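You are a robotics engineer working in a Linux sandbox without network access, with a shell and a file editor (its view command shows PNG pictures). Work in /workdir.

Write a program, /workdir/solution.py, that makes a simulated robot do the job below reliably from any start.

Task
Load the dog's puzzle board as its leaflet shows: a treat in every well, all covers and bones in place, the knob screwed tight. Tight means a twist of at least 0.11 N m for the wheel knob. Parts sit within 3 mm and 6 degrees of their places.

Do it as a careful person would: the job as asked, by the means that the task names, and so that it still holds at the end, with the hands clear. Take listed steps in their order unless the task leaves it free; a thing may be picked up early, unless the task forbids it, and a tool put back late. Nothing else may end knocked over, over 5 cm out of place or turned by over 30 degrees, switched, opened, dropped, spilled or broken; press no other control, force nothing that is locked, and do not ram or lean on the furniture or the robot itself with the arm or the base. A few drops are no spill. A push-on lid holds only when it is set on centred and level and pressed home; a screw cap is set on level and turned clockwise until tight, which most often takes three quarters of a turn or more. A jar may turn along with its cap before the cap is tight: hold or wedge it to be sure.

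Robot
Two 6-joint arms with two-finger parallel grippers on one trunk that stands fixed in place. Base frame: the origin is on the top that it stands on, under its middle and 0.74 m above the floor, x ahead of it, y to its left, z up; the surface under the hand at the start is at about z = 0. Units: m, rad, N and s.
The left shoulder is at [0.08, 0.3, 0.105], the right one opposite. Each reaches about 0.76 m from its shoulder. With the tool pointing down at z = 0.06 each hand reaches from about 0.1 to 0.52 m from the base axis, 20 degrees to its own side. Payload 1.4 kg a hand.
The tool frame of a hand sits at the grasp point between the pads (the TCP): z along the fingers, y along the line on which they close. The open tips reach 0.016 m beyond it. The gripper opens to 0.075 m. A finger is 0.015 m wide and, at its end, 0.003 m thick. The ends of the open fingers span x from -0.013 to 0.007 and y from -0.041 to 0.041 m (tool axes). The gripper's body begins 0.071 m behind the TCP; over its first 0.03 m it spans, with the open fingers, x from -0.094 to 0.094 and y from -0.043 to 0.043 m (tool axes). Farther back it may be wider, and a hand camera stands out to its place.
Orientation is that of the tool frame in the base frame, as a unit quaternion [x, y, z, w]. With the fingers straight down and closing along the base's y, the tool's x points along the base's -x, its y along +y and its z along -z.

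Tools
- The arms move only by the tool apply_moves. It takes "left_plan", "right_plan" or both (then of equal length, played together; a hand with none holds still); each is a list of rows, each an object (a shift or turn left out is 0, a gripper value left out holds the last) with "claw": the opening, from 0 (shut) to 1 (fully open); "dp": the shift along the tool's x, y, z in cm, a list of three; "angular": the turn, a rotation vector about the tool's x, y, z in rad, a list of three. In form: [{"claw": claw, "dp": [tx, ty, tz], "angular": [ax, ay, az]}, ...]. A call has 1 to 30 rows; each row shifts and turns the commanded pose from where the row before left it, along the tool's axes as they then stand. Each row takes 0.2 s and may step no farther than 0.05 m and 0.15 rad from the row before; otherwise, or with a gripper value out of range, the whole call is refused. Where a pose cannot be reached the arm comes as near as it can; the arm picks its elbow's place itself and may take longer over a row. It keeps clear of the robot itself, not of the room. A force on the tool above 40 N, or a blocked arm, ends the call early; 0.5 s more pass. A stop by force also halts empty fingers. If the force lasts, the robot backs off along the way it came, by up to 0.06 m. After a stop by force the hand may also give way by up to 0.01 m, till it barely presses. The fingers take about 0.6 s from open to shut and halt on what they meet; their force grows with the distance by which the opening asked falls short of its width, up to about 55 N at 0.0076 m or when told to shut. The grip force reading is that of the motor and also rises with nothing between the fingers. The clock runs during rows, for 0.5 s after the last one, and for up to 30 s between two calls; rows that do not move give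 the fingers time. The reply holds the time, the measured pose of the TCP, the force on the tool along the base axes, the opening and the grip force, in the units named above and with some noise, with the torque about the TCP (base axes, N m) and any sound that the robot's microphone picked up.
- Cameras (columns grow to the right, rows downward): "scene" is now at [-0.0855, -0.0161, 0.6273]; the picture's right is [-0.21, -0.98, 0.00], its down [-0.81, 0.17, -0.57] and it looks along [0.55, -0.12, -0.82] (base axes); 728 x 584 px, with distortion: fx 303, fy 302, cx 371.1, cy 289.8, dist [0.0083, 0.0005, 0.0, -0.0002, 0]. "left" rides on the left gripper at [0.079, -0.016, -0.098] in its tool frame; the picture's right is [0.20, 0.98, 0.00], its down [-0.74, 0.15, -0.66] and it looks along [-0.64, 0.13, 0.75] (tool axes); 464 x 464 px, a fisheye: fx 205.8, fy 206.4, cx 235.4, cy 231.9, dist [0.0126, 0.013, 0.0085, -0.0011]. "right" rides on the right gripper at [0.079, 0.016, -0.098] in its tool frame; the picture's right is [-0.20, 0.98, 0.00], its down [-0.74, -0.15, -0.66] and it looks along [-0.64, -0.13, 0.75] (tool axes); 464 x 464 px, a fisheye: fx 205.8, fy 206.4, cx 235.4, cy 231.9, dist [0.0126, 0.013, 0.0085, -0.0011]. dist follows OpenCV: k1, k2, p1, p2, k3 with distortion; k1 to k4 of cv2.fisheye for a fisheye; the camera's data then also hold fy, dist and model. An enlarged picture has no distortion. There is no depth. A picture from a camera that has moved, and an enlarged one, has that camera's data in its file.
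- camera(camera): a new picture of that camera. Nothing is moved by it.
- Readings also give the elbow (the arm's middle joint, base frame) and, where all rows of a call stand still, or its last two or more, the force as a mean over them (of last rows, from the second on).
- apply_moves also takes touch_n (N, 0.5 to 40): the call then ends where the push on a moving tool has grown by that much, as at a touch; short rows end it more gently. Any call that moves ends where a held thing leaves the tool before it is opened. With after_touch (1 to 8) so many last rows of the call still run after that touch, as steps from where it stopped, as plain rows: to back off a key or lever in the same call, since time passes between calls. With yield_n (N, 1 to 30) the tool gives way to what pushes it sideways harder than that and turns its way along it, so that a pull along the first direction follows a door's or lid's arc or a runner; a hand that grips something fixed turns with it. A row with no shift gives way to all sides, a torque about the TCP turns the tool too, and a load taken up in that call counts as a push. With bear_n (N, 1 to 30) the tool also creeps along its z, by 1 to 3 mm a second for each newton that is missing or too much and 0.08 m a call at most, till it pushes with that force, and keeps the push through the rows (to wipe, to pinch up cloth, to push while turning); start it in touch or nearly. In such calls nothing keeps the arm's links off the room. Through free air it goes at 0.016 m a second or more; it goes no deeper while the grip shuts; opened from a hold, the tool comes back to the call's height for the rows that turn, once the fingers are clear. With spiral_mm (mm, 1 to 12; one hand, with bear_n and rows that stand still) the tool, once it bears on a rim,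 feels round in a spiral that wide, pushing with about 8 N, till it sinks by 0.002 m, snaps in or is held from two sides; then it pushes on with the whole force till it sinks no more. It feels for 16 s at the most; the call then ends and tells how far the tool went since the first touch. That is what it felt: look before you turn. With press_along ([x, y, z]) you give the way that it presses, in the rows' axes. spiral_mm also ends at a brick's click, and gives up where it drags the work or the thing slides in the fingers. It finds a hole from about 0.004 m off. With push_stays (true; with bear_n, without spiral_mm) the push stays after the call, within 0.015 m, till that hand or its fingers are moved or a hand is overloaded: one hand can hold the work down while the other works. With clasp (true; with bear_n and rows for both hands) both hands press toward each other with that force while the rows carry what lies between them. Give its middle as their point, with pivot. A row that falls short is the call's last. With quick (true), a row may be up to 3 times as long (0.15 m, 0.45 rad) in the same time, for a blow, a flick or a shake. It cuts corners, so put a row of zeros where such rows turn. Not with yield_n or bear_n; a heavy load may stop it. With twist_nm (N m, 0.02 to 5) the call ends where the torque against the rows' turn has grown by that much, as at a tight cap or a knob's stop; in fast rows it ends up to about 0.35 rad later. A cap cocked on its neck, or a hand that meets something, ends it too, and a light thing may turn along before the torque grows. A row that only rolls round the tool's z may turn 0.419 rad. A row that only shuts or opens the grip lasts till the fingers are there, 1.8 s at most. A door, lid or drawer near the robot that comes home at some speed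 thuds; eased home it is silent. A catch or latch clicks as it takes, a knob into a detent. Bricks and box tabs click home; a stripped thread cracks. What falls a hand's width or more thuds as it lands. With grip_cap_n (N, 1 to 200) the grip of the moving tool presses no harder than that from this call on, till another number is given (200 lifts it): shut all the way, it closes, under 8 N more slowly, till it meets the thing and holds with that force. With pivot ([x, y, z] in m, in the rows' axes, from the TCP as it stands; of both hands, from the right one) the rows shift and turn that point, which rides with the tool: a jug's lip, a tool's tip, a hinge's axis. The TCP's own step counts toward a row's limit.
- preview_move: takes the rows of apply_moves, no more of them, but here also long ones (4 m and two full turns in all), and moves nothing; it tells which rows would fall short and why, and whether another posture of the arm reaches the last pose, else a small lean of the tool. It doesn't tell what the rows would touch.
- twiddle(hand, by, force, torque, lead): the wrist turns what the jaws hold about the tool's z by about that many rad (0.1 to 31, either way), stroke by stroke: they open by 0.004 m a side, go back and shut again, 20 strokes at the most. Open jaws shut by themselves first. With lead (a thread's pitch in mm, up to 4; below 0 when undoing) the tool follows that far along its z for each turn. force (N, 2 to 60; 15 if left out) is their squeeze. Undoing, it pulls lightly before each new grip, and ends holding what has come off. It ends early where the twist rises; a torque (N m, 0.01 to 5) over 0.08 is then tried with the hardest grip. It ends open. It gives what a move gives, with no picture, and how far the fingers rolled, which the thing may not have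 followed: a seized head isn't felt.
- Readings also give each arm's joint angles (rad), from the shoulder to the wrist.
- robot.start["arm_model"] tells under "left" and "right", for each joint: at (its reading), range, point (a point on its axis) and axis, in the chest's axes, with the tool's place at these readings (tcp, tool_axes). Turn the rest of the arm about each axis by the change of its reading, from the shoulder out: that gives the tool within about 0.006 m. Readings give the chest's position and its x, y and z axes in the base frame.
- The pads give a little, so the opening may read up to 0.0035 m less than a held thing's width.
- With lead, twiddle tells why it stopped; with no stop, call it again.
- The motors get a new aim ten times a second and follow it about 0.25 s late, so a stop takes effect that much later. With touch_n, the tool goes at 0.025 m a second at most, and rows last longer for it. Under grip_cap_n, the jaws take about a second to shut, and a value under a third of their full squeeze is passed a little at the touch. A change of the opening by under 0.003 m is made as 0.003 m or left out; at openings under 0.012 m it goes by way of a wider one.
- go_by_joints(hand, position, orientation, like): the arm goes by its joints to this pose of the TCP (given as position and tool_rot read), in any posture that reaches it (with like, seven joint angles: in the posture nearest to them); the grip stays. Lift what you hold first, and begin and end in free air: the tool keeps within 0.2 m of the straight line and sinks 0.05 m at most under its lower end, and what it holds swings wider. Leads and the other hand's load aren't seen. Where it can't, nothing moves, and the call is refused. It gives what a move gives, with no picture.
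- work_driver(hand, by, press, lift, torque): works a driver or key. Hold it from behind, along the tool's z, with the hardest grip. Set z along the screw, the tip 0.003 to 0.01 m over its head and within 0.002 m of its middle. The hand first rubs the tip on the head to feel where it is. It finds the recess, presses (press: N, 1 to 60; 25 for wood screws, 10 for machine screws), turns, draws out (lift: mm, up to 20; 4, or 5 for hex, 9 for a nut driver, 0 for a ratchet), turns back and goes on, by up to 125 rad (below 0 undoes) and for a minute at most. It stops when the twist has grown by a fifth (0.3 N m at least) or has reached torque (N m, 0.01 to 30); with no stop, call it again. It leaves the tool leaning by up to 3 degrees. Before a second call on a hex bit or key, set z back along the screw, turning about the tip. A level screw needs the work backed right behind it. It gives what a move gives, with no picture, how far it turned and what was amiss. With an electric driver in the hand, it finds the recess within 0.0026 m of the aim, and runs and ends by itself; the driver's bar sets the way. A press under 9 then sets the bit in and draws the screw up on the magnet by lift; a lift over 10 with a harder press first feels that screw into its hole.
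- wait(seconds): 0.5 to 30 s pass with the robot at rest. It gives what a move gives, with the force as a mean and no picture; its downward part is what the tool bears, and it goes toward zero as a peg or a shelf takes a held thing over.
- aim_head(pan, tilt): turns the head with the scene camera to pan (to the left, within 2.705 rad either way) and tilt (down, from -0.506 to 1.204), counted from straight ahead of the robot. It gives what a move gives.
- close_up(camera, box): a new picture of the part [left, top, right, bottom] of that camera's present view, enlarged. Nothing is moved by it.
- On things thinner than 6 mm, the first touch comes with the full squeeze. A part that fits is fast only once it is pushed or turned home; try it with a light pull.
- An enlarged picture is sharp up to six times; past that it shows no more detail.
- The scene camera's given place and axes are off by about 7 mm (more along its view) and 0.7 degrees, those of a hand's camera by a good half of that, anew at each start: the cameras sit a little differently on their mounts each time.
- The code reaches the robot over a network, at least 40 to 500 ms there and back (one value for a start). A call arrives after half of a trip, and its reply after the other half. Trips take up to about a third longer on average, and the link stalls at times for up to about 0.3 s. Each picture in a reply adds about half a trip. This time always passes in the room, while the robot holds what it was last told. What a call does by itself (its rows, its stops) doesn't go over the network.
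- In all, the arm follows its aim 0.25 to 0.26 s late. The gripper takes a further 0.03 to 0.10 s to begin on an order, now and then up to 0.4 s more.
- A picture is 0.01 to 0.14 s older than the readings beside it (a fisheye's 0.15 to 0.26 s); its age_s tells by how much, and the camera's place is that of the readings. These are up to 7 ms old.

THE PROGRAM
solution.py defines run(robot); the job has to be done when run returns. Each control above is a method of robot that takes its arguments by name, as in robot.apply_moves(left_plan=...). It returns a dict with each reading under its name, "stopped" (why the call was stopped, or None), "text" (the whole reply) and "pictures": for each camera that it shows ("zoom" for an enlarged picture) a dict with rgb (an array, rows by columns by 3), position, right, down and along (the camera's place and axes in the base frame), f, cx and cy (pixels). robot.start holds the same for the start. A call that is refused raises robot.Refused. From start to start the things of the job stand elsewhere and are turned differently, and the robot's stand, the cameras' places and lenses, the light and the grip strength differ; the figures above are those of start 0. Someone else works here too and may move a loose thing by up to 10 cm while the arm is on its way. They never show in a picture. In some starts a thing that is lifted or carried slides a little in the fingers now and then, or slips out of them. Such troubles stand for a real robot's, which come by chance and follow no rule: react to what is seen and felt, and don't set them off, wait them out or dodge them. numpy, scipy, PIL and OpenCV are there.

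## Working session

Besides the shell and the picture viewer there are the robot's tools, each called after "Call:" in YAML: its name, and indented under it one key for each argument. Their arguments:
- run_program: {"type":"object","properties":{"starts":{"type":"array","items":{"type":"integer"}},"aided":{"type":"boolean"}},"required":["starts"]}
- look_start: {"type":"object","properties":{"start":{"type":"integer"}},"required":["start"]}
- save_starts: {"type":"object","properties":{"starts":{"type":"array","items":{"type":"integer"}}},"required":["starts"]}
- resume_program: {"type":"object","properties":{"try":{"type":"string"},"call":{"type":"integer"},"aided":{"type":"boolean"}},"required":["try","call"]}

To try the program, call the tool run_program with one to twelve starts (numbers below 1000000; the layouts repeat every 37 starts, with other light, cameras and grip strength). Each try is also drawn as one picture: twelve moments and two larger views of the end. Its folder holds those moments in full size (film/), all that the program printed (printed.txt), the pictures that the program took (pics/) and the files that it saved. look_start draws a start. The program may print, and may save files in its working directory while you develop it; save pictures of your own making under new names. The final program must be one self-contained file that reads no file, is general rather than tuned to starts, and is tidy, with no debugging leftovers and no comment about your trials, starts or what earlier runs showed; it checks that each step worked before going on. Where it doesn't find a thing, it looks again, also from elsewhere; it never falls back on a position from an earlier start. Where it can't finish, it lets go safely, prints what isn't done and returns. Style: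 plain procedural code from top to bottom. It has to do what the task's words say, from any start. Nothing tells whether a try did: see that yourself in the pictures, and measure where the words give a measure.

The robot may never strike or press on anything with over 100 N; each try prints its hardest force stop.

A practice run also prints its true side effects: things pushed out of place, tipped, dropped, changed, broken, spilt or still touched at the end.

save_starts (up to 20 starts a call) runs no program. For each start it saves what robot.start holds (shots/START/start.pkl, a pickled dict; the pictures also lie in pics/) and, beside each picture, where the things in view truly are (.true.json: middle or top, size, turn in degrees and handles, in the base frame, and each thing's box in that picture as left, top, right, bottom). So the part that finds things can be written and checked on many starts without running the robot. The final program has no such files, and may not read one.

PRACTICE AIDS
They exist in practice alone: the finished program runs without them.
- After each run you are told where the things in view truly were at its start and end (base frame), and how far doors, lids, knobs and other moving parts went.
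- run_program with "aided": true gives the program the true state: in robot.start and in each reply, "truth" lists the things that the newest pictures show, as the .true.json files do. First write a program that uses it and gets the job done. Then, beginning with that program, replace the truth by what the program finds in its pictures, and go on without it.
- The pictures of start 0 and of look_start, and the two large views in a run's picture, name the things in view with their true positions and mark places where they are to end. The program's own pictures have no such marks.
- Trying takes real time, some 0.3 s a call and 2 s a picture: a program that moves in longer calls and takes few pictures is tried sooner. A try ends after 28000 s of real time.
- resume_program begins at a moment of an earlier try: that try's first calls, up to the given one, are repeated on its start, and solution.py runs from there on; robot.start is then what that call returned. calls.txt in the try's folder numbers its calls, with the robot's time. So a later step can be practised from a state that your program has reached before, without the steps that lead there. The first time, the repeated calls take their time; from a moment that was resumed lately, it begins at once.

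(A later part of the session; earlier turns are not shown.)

```bash
cd /workdir && cat src/c_motion.py
```

```text
# ---------------------------------------------------------------- what is in the way

def hand_points(hand, opening):
    """Points on the hand in the tool's frame, and the extra room that each has to stand for."""
    fingers = [(x, side * (opening / MM / 2 + y), z)
               for z, x_from, x_to, thick in ((16, -7, 6, 3), (8, -13, 7, 4), (0, -19, 7, 5), (-10, -26, 8, 6),
                                              (-20, -33, 8, 8), (-45, -52, 8, 18))
               for x in np.linspace(x_from, x_to, 4) for y in (0, thick) for side in (-1, 1)]
    body = np.vstack([box(np.linspace(-94, 10, 6), np.linspace(-43, 43, 5), [-71]), box([-94], (-43, 43), [-105]),
                      box((40, 62, 79, 95), np.array([-17, 0, 17]) - 16 * SIDE[hand], (-76, -115)),
                      box((-84, -4), (-40, 40), (-166, -240))])
    return np.vstack([fingers, body]) * MM, np.r_[np.zeros(len(fingers)), np.full(len(body), 12 * MM)]


def ground(S, xy, margin=0.0):
    """The height of table, tray and board at places in the base frame."""
    height = np.maximum(BOARD_TOP + relief(local(S['board'], xy), margin), 0)
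    beyond = (abs(local(S['tray'], xy)) - TRAY_HALF).max(-1) - margin
    return np.maximum(height, np.where(beyond > 0, 0, np.where(beyond > -12 * MM - 2 * margin, TRAY_RIM, TRAY_FLOOR)))


def skyline(S, xy, margin, skip=None):
    """The height of all known things but the part skip, each taken as wider by margin."""
    height = ground(S, xy, margin)
    for part in S['parts']:
        if part is not skip:
            shape = PARTS[part['kind']]
            T = part['pose']
            off = distance(xy, T[:2, 3]) - margin
            steps = [(shape['radius'], shape['height'])]
            if part['kind'] in ('wheel', 'slider'):
                steps = [(shape['radius'], 9 * MM), (shape['width'] / 2, shape['height'])]
            for radius, top in steps:
                height = np.where(off < radius, np.maximum(height, T[2, 3] + top), height)
    return height


def intrusion(S, hand, points):
    """For each set of points, how deep it reaches over other people's things or into the robot's own room."""
    xy, z = points[..., :2], points[..., 2]
    cells = (xy - [MAP_X[0], MAP_Y[0]]) / MAP_CELL
    strange = sample(S['clutter'], cells[..., ::-1]) + 15 * MM
    other = FOOT['left' if hand == 'right' else 'right']
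    parked = 0.075 - np.hypot(np.maximum(xy[..., 0] - np.where(z > 0.3, 0.28, other[0]), 0), xy[..., 1] - other[1])
    own = 0.065 - distance(xy, FOOT[hand])
    mast = 0.05 - np.hypot(xy[..., 0] - 0.01 + 0.2 * z, xy[..., 1])
    return np.maximum(np.max([strange, 3 * parked, 3 * own, 3 * mast], 0).max(-1), 0)


def spread_out(tools, points):
    """The points, given in the tool's frame, at each of many tool poses."""
    return points @ np.swapaxes(tools[:, :3, :3], 1, 2) + tools[:, None, :3, 3]


def strain(S, hand, tools, opening, rise, skip=None, caution=1.0):
    """How awkward each of many tool poses is, with a lift by rise; inf where it can't be had."""
    offsets = S['errors'][hand][:6]
    room = np.minimum(joint_room(backward(hand, tools) - offsets),
                      joint_room(backward(hand, raised(tools, rise)) - offsets))
    able = room > 0.06 * caution
    cost = np.where(able, 8 * np.maximum(0.2 - room, 0), np.inf)
    if able.any():
        points, extra = hand_points(hand, opening)
        points = spread_out(tools[able], points)
        for margin, price in ((1.5 * MM * caution, np.inf if caution == 1 else 5), (4 * MM, 0.7), (9 * MM, 0.5)):
            gap = points[..., 2] - skyline(S, points[..., :2], margin + extra, skip) - extra / 2
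            cost[able] += np.where(gap.min(1) < 1 * MM, price, 0)
        depth = intrusion(S, hand, points)
        cost[able] += np.where(depth > 0.06, np.inf, depth / (6 * MM))
    return cost


# ---------------------------------------------------------------- moving an arm

def order(S, control, **arguments):
    """Gives the robot an order and keeps its readings. Tells whether it ran to its end."""
    S['now'] = getattr(S['robot'], control)(**arguments)
    if S['now']['stopped']: log('   STOPPED', control, S['now']['time_s'], S['now']['stopped'])  #DBG
    if 'sound' in S['now']['text'] or 'heard' in S['now']['text']: log('   TEXT', [l for l in S['now']['text'].split('\n') if 'sound' in l or 'heard' in l])  #DBG
    S['calls'] = S.get('calls', 0) + 1  #DBG
    return not S['now']['stopped']


def reading(S, hand):
    return pose(Rotation.from_quat(S['now'][hand + '_tool_rot']).as_matrix(), S['now'][hand + '_position'])


def joints_now(S, hand):
    return backward(hand, reading(S, hand))


def tool_now(S, hand):
    return true_tool(hand, S['errors'][hand], joints_now(S, hand))


def jaws(S, hand, opening, force=200):
    """Opens or shuts the fingers and gives the width at which they stand."""
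    rows = [{'claw': float(np.clip(opening / FULL_OPENING, 0, 1))}, {'dp': [0, 0, 0]}]
    order(S, 'apply_moves', grip_cap_n=force, **{hand + '_plan': rows})
    return S['now'][hand + '_grip_width']


def follow(S, hand, path, opening=None, **options):
    """Takes the arm through a list of joint readings, a row for each, and lets it come to rest."""
    poses = [reading(S, hand)] + [forward(hand, q) for q in path]
    rows = []
    for before, after in zip(poses, poses[1:]):
        step = untwist(inv(before) @ after)
        pieces = int(max(np.linalg.norm(step[:3]) / 0.048, np.linalg.norm(step[3:]) / 0.145)) + 1
        for k in range(pieces):
            turned = twist(step * k / pieces)[:3, :3]
            rows.append({'dp': (100 * step[:3] @ turned / pieces).tolist(), 'angular': (step[3:] / pieces).tolist()})
    rows += [{'dp': [0, 0, 0]}, {'dp': [0, 0, 0]}]
    if opening is not None:
        rows[0]['claw'] = float(min(opening / FULL_OPENING, 1))
    return all(order(S, 'apply_moves', **{hand + '_plan': rows[k:k + 30]}, **options) for k in range(0, len(rows), 30))


def straight(S, hand, T, pace=10 * MM, **options):
    """Moves the tool in a straight line to the pose T, by pace a row."""
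    start = tool_now(S, hand)
    step = untwist(inv(start) @ T)
    count = int(max(np.linalg.norm(step[:3]) / pace, np.linalg.norm(step[3:]) / 0.1)) + 1
    path = [joints_for(S, hand, start @ twist(step * (k + 1) / count)) for k in range(count)]
    return follow(S, hand, [np.clip(q, JOINT_LOW, JOINT_HIGH) for q in path], **options)


def settle(S, hand, T, within=0.7 * MM, tries=4):
    """Moves the tool to the pose T and takes out what the joints' friction leaves."""
    for _ in range(tries):
        if not straight(S, hand, T):
            return False
        now = tool_now(S, hand)
        log('      settle', (now[:3, 3] - T[:3, 3]) / MM, untwist(inv(T) @ now)[3:] / DEG)  #DBG
        if apart(now, T) < within and abs(now[2, 3] - T[2, 3]) < max(within, 1 * MM):
            break
    return True


def through(hand, corners):
    """Joint readings, a row apart, that lead gently from each of a list of postures to the next."""
    path = []
    for a, b in zip(corners, corners[1:]):
        poses = [forward(hand, q) for q in np.linspace(a, b, 5)]
        steps = np.array([untwist(inv(A) @ B) for A, B in zip(poses, poses[1:])])
        count = int(5 * max(np.linalg.norm(steps[:, :3], axis=1).max() / 0.045,
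                            np.linalg.norm(steps[:, 3:], axis=1).max() / 0.14)) + 1
        t = np.arange(1, count + 1) / count
        path += [a + (b - a) * share for share in t - 0.04 * np.sin(2 * np.pi * t)]
    return path


def above(S, hand, T, height):
    """The joint readings that put the tool that high over the pose T, leaning outward where they must."""
    T = raised(T, height)
    outward = np.arctan2(*(T[1::-1, 3] - FOOT[hand][1::-1]))
    postures = []
    for lean in np.arange(0, 40, 3) * DEG:
        R = rz(outward) @ ry(-lean) @ rz(-outward) @ T[:3, :3]
        postures.append(joints_for(S, hand, pose(R, T[:3, 3])))
        if joint_room(postures[-1]) > 0.03:
            break
    return np.clip(max(postures, key=joint_room), JOINT_LOW + 0.02, JOINT_HIGH - 0.02)


def lifted(S, hand, q, height):
    """The posture q with the tool brought up to at least that height."""
    T = true_tool(hand, S['errors'][hand], q)
    return q if T[2, 3] >= height else above(S, hand, T, height - T[2, 3])


def travel(S, hand, goal, opening=None):
    """Takes the arm to the joint readings goal, as low as is safe for the hand and what it holds."""
    if S['out'] not in (None, hand):
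        park(S, S['out'])
    S['out'] = hand
    part = S['held']
    points, extra = hand_points(hand, opening or S['now'][hand + '_grip_width'])
    if part:
        rim = apply(inv(part['grip']), ring(PARTS[part['kind']]['radius'], count=16))
        points, extra = np.vstack([points, rim]), np.r_[extra, np.full(len(rim), 10 * MM)]
    start = joints_now(S, hand)
    best = (np.inf, None)
    for drawn_in in (0.0, 0.5, 1.0):
        for height in np.arange(0.06, 0.2, 0.015):
            a, b = lifted(S, hand, start, height), lifted(S, hand, goal, height)
            inner = [np.r_[q[0], q[1:4] + drawn_in * (DRAWN_IN - q[1:4]), q[4:]] for q in (a, b)]
            corners = [start]
            for q in (a, *inner, b, goal):
                if abs(q - corners[-1]).max() > 1e-6:
                    corners.append(q)
            postures = np.vstack([np.linspace(p, q, int(abs(q - p).max() / 0.08) + 2)
                                  for p, q in zip(corners, corners[1:] or corners)])
            swept = spread_out(np.array([true_tool(hand, S['errors'][hand], q, np.full(4, 1.0)) for q in postures]), points)
            gap = swept[..., 2] - np.maximum(skyline(S, swept[..., :2], 12 * MM + extra, part), PARTS['cup']['height'])
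            shortfall = np.maximum(18 * MM - gap.min(1), 0) + intrusion(S, hand, swept)
            unavoidable = np.maximum(shortfall[0] - 5 * MM * np.arange(len(postures)),
                                     shortfall[-1] - 5 * MM * np.arange(len(postures))[::-1])
            risk = np.maximum(shortfall - np.maximum(unavoidable, 0), 0).max()
            cost = risk + 0.02 * height + 0.004 * drawn_in
            if cost < best[0]:
                best = (cost, corners, risk, height, drawn_in)
            if risk == 0:
                break
        if best[2] == 0:
            break
    log('    travel', hand, 'risk', best[2] / MM, 'height', best[3], 'in', best[4])  #DBG
    done = follow(S, hand, through(hand, best[1]), opening)
    log('      miss', (reading(S, hand)[:3, 3] - forward(hand, goal)[:3, 3]) / MM, (joints_now(S, hand) - goal) / DEG)  #DBG
    return done


def park(S, hand):
    """Draws the arm up, out of the other arm's way and out of the head camera's view."""
    S['out'] = None
    for _ in range(3):
        start = joints_now(S, hand)
        if abs(start - PARKED).max() < 0.08:
            break
        follow(S, hand, through(hand, [start, lifted(S, hand, start, 0.14), np.r_[start[0], PARKED[1:]], PARKED]))
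```

```bash
cd /workdir && cat src/e_task.py
```

```text
# ---------------------------------------------------------------- planning

TILTS = np.array([0, 8, -8, 16, -16, 23, -23, 29, -29, 35, -35]) * DEG
TURN_STEP = 10 * DEG
TURNS = np.arange(36) * TURN_STEP
LOOK = 45 * MM
FINGER_GAP = 7 * MM
PAD = np.array([-1 * MM, 0, FINGER_END - 4 * MM])


def places():
    """Where the parts go, in the leaflet's order and the board's frame.

    A part is lined up at the height hover to within play, let go at release, and ends at rest."""
    def place(kind, name, xy, z, play, hover=3 * MM, rest=None):
        release = upright(xy, z)
        return dict(kind=kind, name=name, release=release, rest=release if rest is None else rest, hover=hover, play=play)

    found = [place('treat', f'treat {k + 1}', well, (-1.5 * MM if k < 3 else -RECESS - 1.5 * MM), 1.2 * MM,
                   rest=upright(well, -depth)) for k, (well, depth) in enumerate(WELLS)]
    found.append(place('wheel', 'wheel', POST, 0.0, 0.35 * MM, POST_TOP + 2.5 * MM))
    found.append(place('knob', 'knob', POST, KNOB_ON, 0.4 * MM, POST_TOP + 2.5 * MM, upright(POST, KNOB_HOME)))
    found += [place('cup', f'cup {k + 1}', seat, -RECESS, 0.35 * MM) for k, seat in enumerate(SEATS)]
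    found += [place('slider', f'slider {k + 1}', (x, TRACK_MOUTH), -RECESS, 0.45 * MM, rest=upright((x, TRACK_END), -RECESS))
              for k, x in enumerate(TRACKS)]
    found += [place('bone', f'bone {k + 1}', (x, TRACK_MOUTH), -RECESS, 0.6 * MM) for k, x in enumerate(TRACKS)]
    return found


def turned(T, angle):
    return T @ upright((0, 0), 0, angle)


def grips(kind):
    """The tool's poses in a part's frame with which it may be gripped, by tilt and by turn."""
    table = np.zeros((len(TILTS), len(TURNS), 4, 4))
    for i, tilt in enumerate(TILTS):
        height = PARTS[kind]['tip'] + 4 * MM * np.cos(tilt) + 7 * MM * abs(np.sin(tilt))
        for k, turn in enumerate(TURNS):
            R = rz(turn) @ ry(np.pi - tilt)
            pad = [0, -15 * MM * np.sin(turn) if kind == 'bone' else 0, height]
            table[i, k] = pose(R, pad - R @ PAD)
    return table


GRIPS = {kind: grips(kind) for kind in PARTS}


def grip_width(kind, grip):
    """What the fingers hold; a bone is taken end to end or across the two lobes at one end."""
    return 39 * MM if kind == 'bone' and abs(grip[0, 1]) > 0.7 else PARTS[kind]['width']


def like_turns(kind):
    """The turns, in steps, that leave a part the same."""
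    return np.arange(0, len(TURNS), max(round(PARTS[kind]['period'] / TURN_STEP), 1))


def clearing(kind):
    """How far the fingers rise from their grip on a part until they are clear of it."""
    return PARTS[kind]['height'] - PARTS[kind]['tip'] + 4 * MM


def grip_strain(S, hand, part, T, gap=FINGER_GAP, rise=0.0):
    """The strain of each grip on a part at the pose T, by tilt and by turn."""
    kind = part['kind']
    cost = strain(S, hand, (T @ GRIPS[kind]).reshape(-1, 4, 4), PARTS[kind]['width'] + 2 * gap,
                  max(rise, clearing(kind)), part)
    cost = cost.reshape(len(TILTS), len(TURNS))
    if kind == 'bone':
        cost += np.where(abs(np.sin(2 * TURNS)) > 0.01, np.inf, 1.5 * abs(np.sin(TURNS)))
    return cost


def place_strain(S, hand, part, place):
    """The strain of each grip at a place, with all that has to be done there."""
    cost = grip_strain(S, hand, part, S['board'] @ place['release'], 3 * MM, place['hover'] - place['release'][2, 3])
    if part['kind'] == 'slider':
        cost = np.maximum(cost, grip_strain(S, hand, part, S['board'] @ place['rest'], 3 * MM))
    if part['kind'] == 'knob':
        cost = np.max([np.roll(cost, k, 1) for k in range(7)], 0)
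    return cost


def best_grip(kind, taking, giving):
    """The least strain of a carry between two poses with these strains, and the grip that has it."""
    total = taking + np.min([np.roll(giving, -k, 1) for k in like_turns(kind)], 0) + (TILTS[:, None] / (14 * DEG)) ** 2
    i, k = np.unravel_index(total.argmin(), total.shape)
    return total[i, k], GRIPS[kind][i, k]


def free_spots(S, part):
    """Level, empty places where a part can be set down for a while, those amid the arms first."""
    shape = PARTS[part['kind']]
    if part['kind'] == 'treat':
        xy = apply(S['board'], box(np.arange(-145, 150, 10), np.arange(-65, 66, 13), [0]) * MM)[:, :2]
        z, room = BOARD_TOP, shape['radius'] + 3 * MM
    else:
        xy = box(np.arange(0.15, 0.5, 0.02), np.arange(-0.44, 0.45, 0.02), [0])[:, :2]
        z, room = 0.0, shape['radius'] + 20 * MM
    around = xy[:, None] + np.vstack([ring(r, count=16) for r in np.linspace(0, room, 4)])[:, :2]
    free = (abs(skyline(S, around, 0.0, part) - z) < 0.5 * MM).all(1)
    free &= sample(S['clutter'], ((around - [MAP_X[0], MAP_Y[0]]) / MAP_CELL)[..., ::-1]).max(1) < 0
    xy = xy[free]
    spots = []
    for k in np.argsort(distance(xy, (0.2, 0.0))):
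        if len(spots) < 12 and all(distance(xy[k], T[:2, 3]) > (0.03 if z else 0.07) for T in spots):
            spots.append(upright(xy[k], z))
    return spots


def plan(S, part, place):
    """The strain, hand and grip of the best way to a place, and the spot of a stop on the way if it needs one."""
    kind = part['kind']
    taking = {hand: grip_strain(S, hand, part, part['pose']) for hand in HANDS}
    giving = {hand: place_strain(S, hand, part, place) for hand in HANDS}
    best = min(((*best_grip(kind, taking[hand], giving[hand]), hand, None) for hand in HANDS), key=lambda way: way[0])
    stop_price = 3.0 + 3.0 * part.get('stops', 0)
    for spot in free_spots(S, part) if best[0] > stop_price else []:
        tables = None
        for k in range(0, round(PARTS[kind]['period'] / TURN_STEP) or 1, 3):
            if tables is None or kind == 'bone':
                there = {hand: grip_strain(S, hand, part, turned(spot, TURNS[k])) for hand in HANDS}
                tables = there
            else:
                there = {hand: np.roll(tables[hand], -k, 1) for hand in HANDS}
            onward = min(best_grip(kind, there[hand], giving[hand])[0] for hand in HANDS)
            for hand in HANDS:
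                cost, grip = best_grip(kind, taking[hand], there[hand])
                if cost + onward + stop_price < best[0]:
                    best = (cost + onward + stop_price, grip, hand, turned(spot, TURNS[k]))
    return best


def best_turn(S, hand, part, poses):
    """Of the turns that leave the held part the same, the one that suits the hand best at these poses; or None."""
    turns = TURNS[like_turns(part['kind'])]
    opening = part['width'] + 6 * MM
    cost = np.max([strain(S, hand, np.array([turned(T, turn) @ part['grip'] for turn in turns]), opening,
                          clearing(part['kind']), part, 0.4)
                   for T in poses], 0)
    cost = cost + 0.02 * np.array([abs(wrap(yaw_of(poses[0]) + turn - yaw_of(part['pose']))) for turn in turns])
    return turns[cost.argmin()] if np.isfinite(cost.min()) else None


# ---------------------------------------------------------------- picking up and setting down

def withdraw(S, hand, rise):
    """Lifts the tool straight up by rise, and on to the height from which it looks."""
    tool = tool_now(S, hand)
    path = [joints_for(S, hand, raised(tool, share * rise)) for share in (0.15, 0.4, 0.7, 1.0)]
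    path = list(np.clip(path, JOINT_LOW, JOINT_HIGH))
    follow(S, hand, path + list(np.linspace(path[-1], above(S, hand, tool, LOOK), 3)[1:]))


def forget(S, part):
    S['parts'] = [other for other in S['parts'] if other is not part]


def same_way(kind, T, like):
    """The pose T of a part, turned by whole periods so as to lie nearest to the pose like."""
    return turned(T, wrap(yaw_of(T) - yaw_of(like), PARTS[kind]['period']) + yaw_of(like) - yaw_of(T))


def pick_up(S, hand, part, grip):
    """Measures a part from above and from close by, grips and lifts it. Tells whether it is held."""
    kind, expected = part['kind'], part['pose']
    part['width'] = grip_width(kind, grip)
    if not travel(S, hand, above(S, hand, expected @ grip, LOOK), FULL_OPENING):
        return False
    found = loose_parts(S, hand, photograph(S, hand), kind, expected[:2, 3], 1, 0.13)
    if not found:
        forget(S, part)
        return False
    part['pose'] = same_way(kind, found[0], expected)
    if apart(part['pose'], expected) > 15 * MM or abs(wrap(yaw_of(part['pose']) - yaw_of(expected))) > 10 * DEG:
        log('   MOVED', kind, (part['pose'][:3, 3] - expected[:3, 3]) / MM)  #DBG
        survey(S, part)
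        return False

    gripping = part['pose'] @ grip
    straight(S, hand, raised(gripping, clearing(kind)), opening=part['width'] + 2 * FINGER_GAP)
    zoom = photograph(S, hand, envelope(kind, part['pose'], 8 * MM))
    T, fit = fit_standing(zoom, kind, part['pose'][:2, 3], part['pose'][2, 3], 5 * MM, 1 * MM)
    log('    near look', fit, (T[:3, 3] - part['pose'][:3, 3]) / MM, versus(S, kind, T)); keep(S, 'near', zoom, kind=kind, T=T, fit=fit)  #DBG
    held = False
    if fit > GOOD_FIT:
        part['pose'] = same_way(kind, upright(T[:2, 3], T[2, 3], yaw_of(T)), expected)
        gripping = part['pose'] @ grip
        if settle(S, hand, gripping, 1 * MM, 3):
            width = jaws(S, hand, 0, PARTS[kind]['force'])
            held = abs(width - part['width'] + 1 * MM) < 4.5 * MM
            log('    gripped', width / MM, S['now'][hand + '_gripper_force'], held)  #DBG
            if not held:
                jaws(S, hand, part['width'] + 2 * FINGER_GAP)
    if held:
        S['held'] = part
        centred = inv(tool_now(S, hand)) @ part['pose']
        centred[1, 3] = 0
        part['grip'] = inv(centred)
    withdraw(S, hand, clearing(kind))
    return held and holding(S, hand)


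def holding(S, hand):
    """Whether the part is still in the fingers; if it is not, it is looked for near where it fell."""
    part = S['held']
    if part is None:
        return False
    part['pose'] = tool_now(S, hand) @ inv(part['grip'])
    if S['now'][hand + '_grip_width'] > 0.6 * part['width'] and 'left' not in str(S['now']['stopped']).replace('left ', ''):
        return True
    log('   LOST', part['kind'], S['now'][hand + '_grip_width'], part['pose'][:3, 3] / MM)  #DBG
    S['held'] = None
    forget(S, part)
    return False


def measure_held(S, hand, zoom):
    """Finds how the part sits in the fingers."""
    part = S['held']
    tool = tool_now(S, hand)
    prior = tool @ inv(part['grip'])
    spin = 3 * DEG if PARTS[part['kind']]['period'] else 0.01 * DEG
    pivot = part['grip'] @ shift(*PAD)
    T, fit = fit_part(zoom, part['kind'], [prior], prior, np.array([1.5 * MM, 1.5 * MM, 0.5 * MM, 0.4 * DEG, 1 * DEG, spin]), pivot, 3 * MM)
    log('      held', fit, untwist(inv(prior @ pivot) @ T @ pivot) / np.repeat([MM, DEG], 3)); keep(S, 'held', zoom, kind=part['kind'], T=T, fit=fit, prior=prior)  #DBG
    if fit > GOOD_FIT:
        part['pose'], part['grip'] = T, inv(T) @ tool
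    return fit > GOOD_FIT


def let_go(S, hand, gap=3 * MM):
    """Opens the fingers a little and lifts them clear."""
    part = S['held']
    part['pose'] = tool_now(S, hand) @ inv(part['grip'])
    S['held'] = None
    jaws(S, hand, part['width'] + 2 * gap)
    withdraw(S, hand, clearing(part['kind']))


def set_down(S, hand, spot):
    """Sets the held part down on a free spot."""
    part = S['held']
    turn = best_turn(S, hand, part, [spot])
    if turn is None:
        return False
    spot = turned(spot, turn)
    travel(S, hand, above(S, hand, spot @ part['grip'], 25 * MM))
    if holding(S, hand):
        measure_held(S, hand, photograph(S, hand, envelope(part['kind'], part['pose'], 10 * MM)))
        settle(S, hand, spot @ part['grip'], 2 * MM, 2)
    if holding(S, hand):
        let_go(S, hand, 5 * MM)
        part['pose'] = upright(part['pose'][:2, 3], spot[2, 3], yaw_of(part['pose']))
        part['stops'] = part.get('stops', 0) + 1
    return True


def put_aside(S, hand):
    """Frees the hand by setting what it holds on any free spot."""
    if S['held'] is not None:
        any(set_down(S, hand, turned(spot, yaw)) for spot in free_spots(S, S['held']) for yaw in TURNS[::9])


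# ---------------------------------------------------------------- fitting a part in

def line_up(S, hand, place, target):
    """Brings the held part right over a pose in the board's frame. Gives the board's pose as last seen, or None."""
    part = S['held']
    over = raised(target, place['hover'] - target[2, 3])
    board = None
    for _ in range(7):
        if not holding(S, hand):
            return None
        both = np.vstack([envelope(part['kind'], T, 8 * MM) for T in (part['pose'], S['board'] @ over)])
        pics = [photograph(S, hand), photograph(S, hand, both)]
        board = board_from_hand(S, pics, target)
        if board is None:
            return None
        measure_held(S, hand, pics[1])
        miss = untwist(inv(board @ over) @ part['pose'])
        log('     miss', miss / np.repeat([MM, DEG], 3))  #DBG
        if np.hypot(*miss[:2]) < place['play'] and abs(miss[2]) < 1.5 * MM and np.linalg.norm(miss[3:]) < 1.5 * DEG:
            break
        if np.hypot(*miss[:2]) > 12 * MM:
            travel(S, hand, above(S, hand, board @ over @ part['grip'], 15 * MM))
        else:
            settle(S, hand, board @ over @ part['grip'], 0.7 * place['play'])
    return board


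def sink(S, hand, T):
    """Lowers the held part to the pose T and tells how far above it it has stayed."""
    part = S['held']
    straight(S, hand, raised(T, -1 * MM) @ part['grip'], 2 * MM)
    left = (inv(T) @ tool_now(S, hand) @ inv(part['grip']))[:3, 3]
    log('     sunk', left / MM, S['now'][hand + '_contact_force'])  #DBG
    return left[2]


def fit_in(S, hand, place):
    """Carries the held part to its place and lowers it in. Gives the pose that it then has, or None."""
    part = S['held']
    for attempt in range(6):
        poses = [place['release']]
        if part['kind'] == 'slider':
            poses.append(place['rest'])
        if part['kind'] == 'knob':
            poses += [turned(place['release'], -turn) for turn in TURNS[1:7]]
        turn = best_turn(S, hand, part, [S['board'] @ T for T in poses])
        if turn is None:
            return None
        target = turned(place['release'], turn)
        over = S['board'] @ raised(target, place['hover'] - target[2, 3])
        if apart(over, part['pose']) > 10 * MM or abs(wrap(yaw_of(over) - yaw_of(part['pose']))) > 5 * DEG:
            travel(S, hand, above(S, hand, over @ part['grip'], 15 * MM))
        board = line_up(S, hand, place, target)
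        if not holding(S, hand):
            return None
        if board is None:
            survey(S)
            part['pose'] = tool_now(S, hand) @ inv(part['grip'])
            continue
        if sink(S, hand, board @ target) < 2 * MM:
            return board @ target if holding(S, hand) else None
        log('   STUCK', place['name'])  #DBG
        straight(S, hand, board @ raised(target, place['hover'] - target[2, 3] + 3 * MM) @ part['grip'])
        if not holding(S, hand):
            return None
    return None


def check(S, hand, place):
    """How a part lies against its place as seen from the hand, as shift and turn; None if it isn't seen there."""
    kind = place['kind']
    pics = [photograph(S, hand), photograph(S, hand, envelope(kind, S['board'] @ place['rest'], 12 * MM))]
    board = board_from_hand(S, pics, place['rest'])
    if board is None:
        return None
    rest = pics[1]['board_pose'] = board
    rest = board @ place['rest']
    spread = np.array([5 * MM, 5 * MM, 0.5 * MM, 0.7 * DEG, 0.7 * DEG, 10 * DEG if PARTS[kind]['period'] else 0.01 * DEG])
    T, fit = fit_part(pics[1], kind, [rest], rest, spread, slack=4 * MM)
    off = untwist(inv(rest) @ T)
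    log('     check', place['name'], fit, off / np.repeat([MM, DEG], 3), versus(S, kind, T)); keep(S, 'check', pics[1], kind=kind, T=T, fit=fit, prior=rest)  #DBG
    return off if fit > GOOD_FIT else None


def sits(place, off):
    play = WELL_RADIUS - PARTS['treat']['radius'] + 1 * MM if place['kind'] == 'treat' else 2.2 * MM
    return off is not None and np.hypot(*off[:2]) < play and abs(off[2]) < 2.5 * MM and np.linalg.norm(off[3:]) < 4 * DEG


def push_home(S, hand, T):
    """Slides the held slider from the pose T in its track's mouth under the rails."""
    part = S['held']
    jaws(S, hand, PARTS['slider']['width'] + 4 * MM)
    jaws(S, hand, 0, 8)
    way = S['board'][:3, 1] * (TRACK_END - TRACK_MOUTH)
    straight(S, hand, shift(*way) @ raised(tool_now(S, hand), -0.7 * MM), 4 * MM)
    log('     pushed', (inv(S['board']) @ tool_now(S, hand) @ inv(part['grip']))[:3, 3] / MM, S['now'][hand + '_contact_force'])  #DBG


def load(S, place):
    """Puts a part in its place and makes sure of it, trying again where that goes wrong."""
    kind = place['kind']
    for _ in range(8):
        log(place['name'], 'time', S['now']['time_s'], 'calls', S['calls'] + S['pics'])  #DBG
        loose = [part for part in S['parts'] if part['kind'] == kind and not part['place']]
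        if not loose:
            search(S, kind)
            loose = [part for part in S['parts'] if part['kind'] == kind and not part['place']]
        if not loose:
            raise Unfinished(f'no loose {kind} was found')
        (cost, grip, hand, spot), part = min(((plan(S, part, place), part) for part in loose[:3]), key=lambda way: way[0][0])
        log('  plan', hand, cost, 'tilt', (np.pi - lean_of(grip)) / DEG, 'from', part['pose'][:3, 3] / MM, 'via', spot is not None and spot[:3, 3] / MM)  #DBG
        if not np.isfinite(cost):
            raise Unfinished(f'the {kind} is out of reach')
        if not pick_up(S, hand, part, grip):
            continue
        if spot is not None:
            if not set_down(S, hand, spot):
                put_aside(S, hand)
            continue
        T = fit_in(S, hand, place)
        if T is None:
            put_aside(S, hand)
            continue
        if kind == 'slider':
            push_home(S, hand, T)
        if kind == 'knob':
            screw_on(S, hand, T)
        let_go(S, hand)
        part['pose'] = S['board'] @ place['rest']
        if sits(place, check(S, hand, place)):
            part['place'] = place
            return
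        log('   NOT SEATED', place['name'])  #DBG
    raise Unfinished(f'the {place["name"]} would not go in')


def screw_on(S, hand, T):
    pass


def run(robot):
    S = dict(robot=robot, now=robot.start, errors={hand: ERRORS_MEAN.copy() for hand in HANDS},
             gains={camera: cast_gains(raw) for camera, raw in robot.start['pictures'].items()},
             board=None, parts=[], held=None, out=None, dice=np.random.default_rng(0))
    todo = places()
    try:
        for hand in HANDS:
            park(S, hand)
        order(S, 'aim_head', pan=0.0, tilt=1.0)
        S['head'] = given_pose(robot.camera(camera='scene')['pictures']['scene'])
        survey(S)
        calibrate(S)
        survey(S)
        if STAGE == 'survey': todo = []  #DBG
        if STAGE == 'noknob': todo = [p for p in todo if p['kind'] != 'knob']  #DBG
        while todo:
            load(S, todo[0])
            todo.pop(0)
    except (Unfinished, robot.Refused) as reason:
        log('UNFINISHED', reason)  #DBG
        print(f'Not done: {", ".join(place["name"] for place in todo)} ({reason}).')
    if S['out']:
        park(S, S['out'])
    log('END', S['now']['time_s'], time.process_time())  #DBG
```

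```bash
cd /workdir && cat src/b_vision.py
```

```text
# ---------------------------------------------------------------- pictures

def develop(raw, gains, camera_pose):
    """A picture with its colour cast taken out, its hue and saturation, and its camera's pose."""
    pic = {key: raw[key] for key in ('f', 'fy', 'cx', 'cy', 'dist', 'model') if key in raw}
    if 'dist' in raw:
        pic['cx'], pic['cy'] = raw['cx'] - 0.5, raw['cy'] - 0.45
    rgb = raw['rgb'].astype(np.float32) * np.float32(gains)
    soft = cv2.GaussianBlur(rgb, (0, 0), 1.0) + 1
    red, green, blue = np.moveaxis(soft, 2, 0)
    value = soft.max(2)
    pic.update(rgb=cv2.GaussianBlur(rgb, (0, 0), 0.6), soft=soft, value=value, pose=camera_pose,
               hue=(green - blue) / np.maximum(red - blue, 2), sat=1 - soft.min(2) / value,
               warm=(red > green) & (red > blue))
    pic['finger'] = ((pic['sat'] < 0.33) & (value < 85)) | (value < 22)
    pic['raw'] = raw  #DBG
    pic['gains'] = gains  #DBG
    return pic


def given_pose(raw):
    axes = Rotation.from_matrix(np.c_[raw['right'], raw['down'], raw['along']]).as_matrix()
    return pose(axes, raw['position'])


def project(pic, points):
    """The pixels of points that are given in the camera's frame."""
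    x, y, z = points[..., 0], points[..., 1], points[..., 2]
    if pic.get('model') == 'fisheye':
        r = np.hypot(x, y) + 1e-12
        angle = np.arctan2(r, z)
        scale = angle * np.polyval([*pic['dist'][::-1], 1], angle * angle) / r
    else:
        scale = 1 / np.maximum(z, 1e-3)
        if 'dist' in pic:
            r2 = np.minimum((x * x + y * y) * scale * scale, 9)
            scale = scale * (1 + r2 * (pic['dist'][0] + r2 * pic['dist'][1]))
    return np.stack([pic['f'] * x * scale + pic['cx'], pic.get('fy', pic['f']) * y * scale + pic['cy']], -1)


def pixels(pic, points):
    """The pixels of points that are given in the base frame."""
    return project(pic, apply(inv(pic['pose']), points))


def in_view(pic, uv, margin=3):
    rows, columns = pic['value'].shape
    u, v = uv[..., 0], uv[..., 1]
    seen = (u > margin) & (u < columns - 1 - margin) & (v > margin) & (v < rows - 1 - margin)
    if pic.get('model') == 'fisheye':
        seen &= np.hypot(u - columns / 2, v - rows / 2) < columns / 2 - 5 - margin
    return seen


def sample(image, uv):
    flat = uv.reshape(uv.shape[0], -1, 2).astype(np.float32)
    values = cv2.remap(np.asarray(image, np.float32), flat[..., 0], flat[..., 1], cv2.INTER_LINEAR,
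                       borderMode=cv2.BORDER_REPLICATE)
    return values.reshape(uv.shape[:-1] + image.shape[2:])


def colour(pic, kind):
    """How much each pixel has the colour of a kind of thing, from 0 to 1."""
    if kind not in pic:
        red, green, blue = np.moveaxis(pic['soft'], 2, 0)
        hue, sat, warm, value = pic['hue'], pic['sat'], pic['warm'], pic['value']
        if kind == 'wheel':
            match = ramp(green / np.maximum(red, blue), 1.02, 1.25) * ramp(value, 15, 25)
        elif kind == 'slider':
            match = ramp(blue / red, 1.15, 1.6) * ramp(blue / green, 1.05, 1.25)
        elif kind == 'knob':
            match = warm * ramp(hue, 0.2, 0.12) * ramp(sat, 0.35, 0.48)
        elif kind == 'cup':
            match = warm * ramp(hue, 0.2, 0.27) * ramp(sat, 0.66, 0.76) * ramp(value, 40, 65)
        elif kind == 'treat':
            match = warm * ramp(hue, 0.1, 0.17) * ramp(hue, 0.38, 0.31) * ramp(sat, 0.35, 0.48) * ramp(sat, 0.9, 0.82)
        elif kind == 'bone':
            match = ramp(sat, 0.36, 0.2) * ramp(value, 70, 100)
        elif kind == 'table':
            match = warm * ramp(hue, 0.2, 0.26) * ramp(sat, 0.3, 0.4) * ramp(sat, 0.85, 0.78) * ramp(value, 35, 50)
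        elif kind == 'board':
            match = warm * ramp(hue, 0.45, 0.52) * ramp(sat, 0.2, 0.3) * ramp(value, 60, 90)
        else:
            match = warm * ramp(hue, 0.2, 0.27) * ramp(hue, 0.85, 0.75) * ramp(sat, 0.2, 0.3)
        pic[kind] = match.astype(np.float32)
    return pic[kind]


def cast_gains(raw):
    """The gains that give the wooden top, which fills most of the picture, its known colour."""
    rgb = cv2.GaussianBlur(raw['rgb'].astype(np.float32), (0, 0), 2).reshape(-1, 3) + 1
    ratios = rgb[:, 1:] / rgb[:, :1]
    wood = (rgb[:, 0] > 70) & (ratios[:, 0] > 0.5) & (ratios[:, 0] < 0.8) & (ratios[:, 1] > 0.28) & (ratios[:, 1] < 0.63)
    wood &= ratios[:, 0] - ratios[:, 1] < 0.53 * (1 - ratios[:, 1])
    if wood.sum() < 2000:
        return np.ones(3)
    return np.r_[1, np.array([0.655, 0.435]) / np.median(ratios[wood], 0)]


# ---------------------------------------------------------------- edge fitting

def slope_of(pic, T, points, normals):
    """The pixels of the points and how they move along their normals with each twist of T."""
    uv = project(pic, apply(T, points))
    steps = np.concatenate([np.broadcast_to(np.eye(3)[:, None], (3, len(points), 3)),
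                            np.cross(np.eye(3)[:, None], points[None])])
    moved = project(pic, apply(T, points + 1e-5 * steps))
    return uv, ((moved - uv) * normals).sum(2).T / 1e-5


def across(uv, normals, reach):
    """Sampling places on short lines across an edge, half a pixel apart, and their offsets."""
    offsets = np.arange(-reach - 3, reach + 3.01, 0.5)
    along = np.c_[normals[:, 1], -normals[:, 0]]
    return offsets, (uv[:, None, None] + offsets[None, :, None, None] * normals[:, None, None]
                     + np.array([-1.2, 0, 1.2])[None, None, :, None] * along[:, None, None])


def strongest(offsets, contrast, weight, reach, least):
    """On each line the offset of the best contrast peak, and whether there is one."""
    middle = offsets[5:-5]
    peak = (contrast >= np.roll(contrast, 1, 1)) & (contrast >= np.roll(contrast, -1, 1))
    score = contrast * weight * peak * np.exp(-0.35 * (middle / reach) ** 2)
    k = score[:, 1:-1].argmax(1) + 1
    i = np.arange(len(k))
    a, b, c = contrast[i, k - 1], contrast[i, k], contrast[i, k + 1]
    fine = np.clip(0.5 * (a - c) / np.minimum(a - 2 * b + c, -1e-6), -1, 1)
    return middle[k] + 0.5 * fine, score[i, k] > least


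def align(pics, edges, T, prior, spread, pivot, reaches):
    """Moves the pose T (thing in camera) until the thing's edges lie on those of the pictures.

    The thing is believed to be at prior, within spread along and about the axes of pivot.
    Gives the pose, the number of edge points that fit, and the number that should show."""
    fitting = wanted = 0
    for reach in reaches:
        found = [(pic, *edges(pic, T, reach)) for pic in pics]
        wanted = sum(item[4] for item in found)
        found = [item for item in found if len(item[1])]
        fitting = 0
        for _ in range(3 if found else 0):
            rows, gaps = [], []
            for pic, points, seen, normals, _ in found:
                uv, J = slope_of(pic, T @ pivot, apply(inv(pivot), points), normals)
                rows.append(J)
                gaps.append(((seen - uv) * normals).sum(1))
            J, gap = np.vstack(rows), np.concatenate(gaps)
            weight = 1 / (1 + (gap / max(0.25 * reach, 0.5)) ** 2) / max(0.7, 0.3 * reach) ** 2
            drift = untwist(inv(prior @ pivot) @ T @ pivot)
            step = np.linalg.solve(J.T @ (J * weight[:, None]) + np.diag(spread ** -2.0),
                                   J.T @ (weight * gap) - drift / spread ** 2)
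            T = T @ pivot @ twist(step) @ inv(pivot)
            fitting = int((abs(gap) < max(0.5 * reach, 0.8)).sum())
    return T, fitting, wanted


# ---------------------------------------------------------------- the board in a picture

def relief(xy, margin=0.0):
    """The board's height over its top at places in its frame; what is high counts as wider by margin."""
    y = xy[..., 1]
    aside = np.minimum(abs(xy[..., 0] - TRACKS[0]), abs(xy[..., 0] - TRACKS[1]))
    height = np.where((abs(xy) < BOARD_HALF + np.expand_dims(margin, -1)).all(-1), 0.0, -BOARD_TOP)
    height[(aside < 21.1 * MM - margin) & (abs(y + 2 * MM) < 52 * MM - margin)] = -RECESS
    for seat in SEATS:
        height[distance(xy, seat) < 22.8 * MM - margin] = -RECESS
    for well, depth in WELLS:
        height[distance(xy, well) < WELL_RADIUS - margin] = -depth
    height[(abs(aside - 21 * MM) < 5.2 * MM + margin) & (abs(y - 28 * MM) < 28 * MM + margin)] = RAIL_TOP
    height[distance(xy, POST) < 4 * MM + margin] = POST_TOP
    return height


def behind_board(eye, points):
    """Which points the board hides from the eye; both are given in its frame."""
    hidden = np.zeros(len(points), bool)
    for level in (-RECESS, 0.0, RAIL_TOP):
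        share = (level - points[:, 2]) / (eye[2] - points[:, 2])
        crossing = points[:, :2] + share[:, None] * (eye[:2] - points[:, :2])
        hidden |= (points[:, 2] < level - 0.2 * MM) & (relief(crossing, 0.7 * MM) >= level)
    return hidden


def board_model():
    """Points on the board's edges and the level directions to their brighter sides."""
    points, normals = [], []

    def circle(centre, z, radius, count):
        points.extend(ring(radius * MM, z, centre, count))
        normals.extend(ring(1, count=count))

    def line(a, b, z, normal, count):
        t = np.linspace(0.07, 0.93, count)[:, None]
        points.extend(np.c_[np.array(a) * (1 - t) + np.array(b) * t, np.full(count, z)] * MM)
        normals.extend([(*normal, 0)] * count)

    for s in (-1, 1):
        line((-180, 85 * s), (180, 85 * s), 0, (0, -s), 70)
        line((165 * s, -92), (165 * s, 92), 0, (-s, 0), 36)
    for well in WHEEL_WELLS:
        circle(well, 0, 15, 32)
    for seat in SEATS:
        circle(seat, 0, 22.8, 48)
        circle(seat, -RECESS, 15, 32)
    for well in SLIDER_WELLS:
        x = well[0] / MM
        circle(well, -RECESS, 15, 32)
        line((x - 21, -54.1), (x + 21, -54.1), 0, (0, -1), 14)
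        line((x - 13, 50), (x + 13, 50), 0, (0, 1), 8)
        for s in (-1, 1):
            line((x + 21.1 * s, -54), (x + 21.1 * s, -4), 0, (s, 0), 16)
            line((x + 15.8 * s, 0), (x + 15.8 * s, 56), 3.4, (-s, 0), 12)
            line((x + 26.2 * s, 0), (x + 26.2 * s, 56), 3.4, (s, 0), 12)
            line((x + 17 * s, -0.2), (x + 25 * s, -0.2), 3.4, (0, -1), 3)
            line((x + 17 * s, 56.1), (x + 25 * s, 56.1), 3.4, (0, 1), 3)
    return np.array(points), np.array(normals, float)


BOARD_POINTS, BOARD_NORMALS = board_model()


def board_outline(pic, T):
    """The board's edge points that its own shape does not hide, with their pixels and normals."""
    eye = inv(T)[:3, 3]
    hidden = behind_board(eye, BOARD_POINTS)
    hidden |= (BOARD_POINTS[:, 2] > 0) & (((eye - BOARD_POINTS) * BOARD_NORMALS).sum(1) > 0)
    uv = project(pic, apply(T, BOARD_POINTS))
    shown = ~hidden & (apply(T, BOARD_POINTS)[:, 2] > 0.02) & in_view(pic, uv)
    points, outward, uv = BOARD_POINTS[shown], BOARD_NORMALS[shown], uv[shown]
    along = project(pic, apply(T, points + 1e-4 * np.cross(outward, [0, 0, 1]))) - uv
    normals = np.c_[along[:, 1], -along[:, 0]] / (np.hypot(*along.T)[:, None] + 1e-12)
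    normals *= np.sign(((project(pic, apply(T, points + 1e-4 * outward)) - uv) * normals).sum(1))[:, None]
    return points, uv, normals


def board_edges(pic, T, reach):
    """Looks for the board's edges within reach pixels of where the pose T puts them."""
    points, uv, normals = board_outline(pic, T)
    if len(points):
        bare = sample(colour(pic, 'wood') * pic.get('uncovered', 1), uv[:, None])[:, 0] > 0.5
        points, uv, normals = points[bare], uv[bare], normals[bare]
    if not len(points):
        return points, uv, normals, 0
    offsets, places = across(uv, normals, reach)
    light = sample(pic['rgb'], places).mean(2) @ np.float32([0.3, 0.7, 0])
    wood = sample(colour(pic, 'wood'), places[:, :, 1])
    rise = light[:, 7:-3] - light[:, 3:-7]
    weight = wood[:, 10:] * wood[:, :-10] / (light[:, 7:-3] + light[:, 3:-7] + 10)
    offset, good = strongest(offsets, rise, weight, reach, 0.028)
    seen = uv + (offset + 0.2)[:, None] * normals
    return points[good], seen[good], normals[good], len(points)


def board_guesses(pic, T, turn, step):
    """The few best poses of the board among those that differ from T by a turn of the camera."""
    points, _, normals = board_outline(pic, T)
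    if len(points) < 30:
        return []
    light = cv2.GaussianBlur(np.log(pic['rgb'] @ np.float32([0.3, 0.7, 0]) + 10), (0, 0), 2.2)
    wood = cv2.erode(colour(pic, 'wood') * pic.get('uncovered', 1), np.ones((7, 7)))
    slopes = np.dstack([cv2.Sobel(light, cv2.CV_32F, 1, 0) * wood, cv2.Sobel(light, cv2.CV_32F, 0, 1) * wood])
    angles = np.arange(-turn, turn + 1e-6, step)
    turns = box(angles, angles, angles[::2])
    turned = np.einsum('kij,nj->kni', Rotation.from_rotvec(turns).as_matrix(), apply(T, points[::2]))
    scores = np.clip((sample(slopes, project(pic, turned)) * normals[::2]).sum(2), -0.3, 0.3).sum(1)
    best = []
    for k in np.argsort(-scores)[:60]:
        if all(np.linalg.norm(turns[k] - other) > 2.5 * step for other in best):
            best.append(turns[k])
    return [twist(np.r_[0, 0, 0, t]) @ T for t in best[:4]]


def from_above(pic, image, z, cell, xs=MAP_X, ys=MAP_Y):
    """An image laid on the level plane at height z, 0 where out of view, and the cells' places."""
    x, y = np.meshgrid(np.arange(*xs, cell), np.arange(*ys, cell), indexing='ij')
    uv = pixels(pic, np.dstack([x, y, np.full(x.shape, z)]))
    return sample(image, uv) * in_view(pic, uv, 1), np.dstack([x, y])


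def spot_slab(pic, evidence, half, z):
    """The pose, up to a half turn, of the rectangle at height z that stands out best in an image."""
    cell = 5 * MM
    top, places = from_above(pic, evidence, z, cell)
    grid = np.dstack(np.meshgrid(*[np.arange(-42, 43) * cell] * 2, indexing='ij'))
    best = (-np.inf, None)
    for yaw in np.arange(0, 180, 3) * DEG:
        beyond = (abs(grid @ rz(yaw)[:2, :2]) - half).max(2)
        inside, around = beyond < 0, (beyond > 0) & (beyond < 0.02)
        score = cv2.filter2D(top, -1, np.float32(inside / inside.sum() - around / around.sum()),
                             borderType=cv2.BORDER_CONSTANT)
        k = np.unravel_index(score.argmax(), score.shape)
        if score[k] > best[0]:
            best = (score[k], upright(places[k], z, yaw))
    return best[1]


def shadow(pic, solids):
    """An image that is 1 where convex solids, given as points in the base frame, show."""
    image = np.zeros(pic['value'].shape, np.float32)
    for points in solids:
        seen = apply(inv(pic['pose']), points)
        if seen[:, 2].min() > 0.02:
            cv2.fillConvexPoly(image, cv2.convexHull(np.int32(np.round(project(pic, seen)))), 1.0)
    return cv2.dilate(image, np.ones((5, 5)))


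# ---------------------------------------------------------------- parts in a picture

def turned_solid(*profile, centre=(0, 0)):
    return np.vstack([ring(r * MM, z * MM, np.array(centre) * MM) for r, z in profile])


# Each part as a union of convex solids.
SOLIDS = {
    'treat': [turned_solid((10.7, 0), (10.7, 12))],
    'wheel': [turned_solid((62, 0), (62, 4))],
    'knob': [turned_solid((15.8, 0), (15.8, 14), (12, 21))],
    'cup': [turned_solid((22, 0), (22, 6.7), (18, 35), (13.3, 41))],
    'slider': [box((-20, 20), (-23, 23), (0, 5.5)) * MM, turned_solid((8, 5), (8, 24), (6.5, 27))],
    'bone': [turned_solid((10.45, 0), (10.45, 19), (7.8, 22), centre=(x, y)) for x in (-9, 9) for y in (-15, 15)]
    + [box((-8.2, 8.2), (-15, 15), (0, 21)) * MM],
}
WHEEL_HOLE = [ring(14 * MM, z, (0, -38 * MM)) for z in (0, 4 * MM)]


def flatten(T, points):
    seen = apply(T, points)
    return seen[:, :2] / np.maximum(seen[:, 2:], 0.01)


def within(corners, spots, margin):
    """Which spots lie inside a convex polygon whose corners run as those of cv2.convexHull do."""
    sides = np.roll(corners, -1, 0) - corners
    sides /= np.hypot(*sides.T)[:, None] + 1e-12
    toward = spots[:, None] - corners[None]
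    return (sides[:, 0] * toward[..., 1] - sides[:, 1] * toward[..., 0]).min(1) > margin


def part_outline(pic, kind, T):
    """Points on a part's silhouette at the pose T, their pixels and their outward normals."""
    def hull(solid):
        return solid[cv2.convexHull(np.float32(flatten(T, solid)), returnPoints=False)[:, 0]]

    def walk(corners):
        closed = np.vstack([corners, corners[:1]])
        lengths = np.r_[0, np.cumsum(np.hypot(*np.diff(flatten(T, closed), axis=0).T))]
        at = np.arange(0, lengths[-1], PARTS[kind]['radius'] / 22 / np.linalg.norm(T[:3, 3]))
        k = np.searchsorted(lengths, at, 'right') - 1
        sides = closed[k + 1] - closed[k]
        return closed[k] + sides * ((at - lengths[k]) / (lengths[k + 1] - lengths[k]))[:, None], sides

    hulls = [hull(solid) for solid in SOLIDS[kind]]
    pieces = []
    for corners in hulls:
        points, sides = walk(corners)
        for other in hulls:
            if other is not corners:
                keep = ~within(flatten(T, other), flatten(T, points), -0.002)
                points, sides = points[keep], sides[keep]
        pieces.append((points, sides))
    if kind == 'wheel':
        rims = [hull(rim) for rim in WHEEL_HOLE]
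        for corners, other in (rims, rims[::-1]):
            points, sides = walk(corners)
            keep = within(flatten(T, other), flatten(T, points), 0)
            pieces.append((points[keep], -sides[keep]))
    points, sides = (np.vstack(part) for part in zip(*pieces))
    if 'board_pose' in pic:
        camera = inv(pic['board_pose']) @ pic['pose']
        keep = ~behind_board(camera[:3, 3], apply(camera @ T, points))
        points, sides = points[keep], sides[keep]
    uv = project(pic, apply(T, points))
    along = project(pic, apply(T, points + 0.01 * sides)) - uv
    return points, uv, np.c_[along[:, 1], -along[:, 0]] / (np.hypot(*along.T)[:, None] + 1e-12)


def part_edges(pic, kind, T, reach):
    """Looks for a part's silhouette within reach pixels of where the pose T puts it."""
    points, uv, normals = part_outline(pic, kind, T)
    shown = in_view(pic, uv)
    if shown.any():
        shown &= sample(pic['finger'], uv[:, None] + np.array([-2, 0, 3])[:, None] * normals[:, None]).max(1) < 0.5
    points, uv, normals = points[shown], uv[shown], normals[shown]
    if not len(points):
        return points, uv, normals, 0
    offsets, places = across(uv, normals, reach)
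    rgb = sample(pic['rgb'], places).mean(2)
    contrast = np.linalg.norm(rgb[:, 7:-3] - rgb[:, 3:-7], axis=2)
    own = sample(colour(pic, kind), places[:, :, 1])
    finger = sample(pic['finger'], places[:, :, 1])
    if kind == 'bone':
        sat = sample(pic['sat'], places).mean(2)
        weight = ramp(sat[:, 10:] - sat[:, :-10], 0.02, 0.1) * ramp(sat[:, :-10], 0.5, 0.4) * ramp(sat[:, 10:], 0.3, 0.42)
    else:
        weight = np.maximum(own[:, :-10] - own[:, 10:], 0)
    weight = weight * (1 - finger[:, 10:]) * (1 - finger[:, :-10])
    offset, good = strongest(offsets, contrast, weight, reach, 2.5)
    return points[good], (uv + offset[:, None] * normals)[good], normals[good], len(points)


def fit_part(pic, kind, guesses, prior, spread, pivot=np.eye(4), slack=6 * MM):
    """A part's pose in the base frame and the share of its outline that fits.

    Of the guessed poses, each shifted in the picture by up to slack, the best is refined."""
    to_camera = inv(pic['pose'])
    per_m = pic['f'] / np.linalg.norm((to_camera @ prior)[:3, 3])
    step = max(1.0, min(slack, PARTS[kind]['radius']) / 8 * per_m)
    steps = np.arange(-slack * per_m, slack * per_m + 1e-6, step)
    shifts = box(steps, steps, [0])[:, :2]
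    own = cv2.GaussianBlur(colour(pic, kind), (0, 0), 0.6 * step)
    free = cv2.erode(np.float32(~pic['finger']), np.ones((5, 5)))
    best = (-np.inf, to_camera @ prior)
    for guess in guesses:
        T = to_camera @ guess
        points, uv, normals = part_outline(pic, kind, T)
        if len(points) < 8:
            continue
        inner, outer = (uv[None, ::2] + shifts[:, None] + side * 1.5 * step * normals[::2] for side in (-1, 1))
        scores = ((sample(own, inner) - sample(own, outer)) * sample(free, outer) * in_view(pic, outer)).mean(1)
        if scores.max() > best[0]:
            du, dv = shifts[scores.argmax()] / pic['f']
            turn = twist([0, 0, 0, -dv, du, 0])
            best = (scores.max(), pose(T[:3, :3], apply(turn, T[:3, 3])))
    reaches = [max(2.0, k * step) for k in (3, 2, 1.3)] + [1.6 + 1.5 * PARTS[kind]['rough'] * per_m] * 2
    T, fitting, wanted = align([pic], lambda p, T, reach: part_edges(p, kind, T, reach), best[1],
                               to_camera @ prior, spread, pivot, reaches)
    whole = len(part_outline(pic, kind, T)[0])
    return pic['pose'] @ T, fitting / max(wanted, 0.4 * whole, 20)


def fit_standing(pic, kind, xy, z, slack=8 * MM, z_spread=1.5 * MM):
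    """The pose of a part that stands upright near xy on a surface at height z, and how well it fits."""
    period = PARTS[kind]['period']
    guesses = [upright(xy, z, yaw) for yaw in np.arange(0, period or 0.1, 12 * DEG)]
    spread = np.array([0.03, 0.03, z_spread, 0.3 * DEG, 0.3 * DEG, 100 if period else 1e-3])
    if period:
        guesses = [fit_part(pic, kind, guesses, guesses[0], spread, slack=slack)[0]]
        slack = 2 * MM
    return fit_part(pic, kind, guesses, upright(xy, z, yaw_of(guesses[0])), spread, slack=slack)


def spot_parts(pic, kind, z, xs=MAP_X, ys=MAP_Y):
    """Scores and places of blobs with the colour and size of a part that stands at height z."""
    part = PARTS[kind]
    cell = max(2 * MM, part['radius'] / 10)
    level = z + part['height'] * {'wheel': 0.2, 'slider': 0.25, 'bone': 0.9}.get(kind, 0.5)
    top, places = from_above(pic, colour(pic, kind), level, cell, xs, ys)
    r = np.hypot(*np.meshgrid(*[np.arange(-21, 22) * cell / part['radius']] * 2))
    core, rim = r < 0.8, (r > 1.35) & (r < 1.9)
    score = cv2.filter2D(top, -1, np.float32(core / core.sum() - 1.3 * rim / rim.sum()))
    score = cv2.GaussianBlur(score, (0, 0), 1.0)
    peaks = (score > 0.2) & (score == ndimage.maximum_filter(score, int(2.4 * part['radius'] / cell) | 1))
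    return list(zip(score[peaks], places[peaks]))
```

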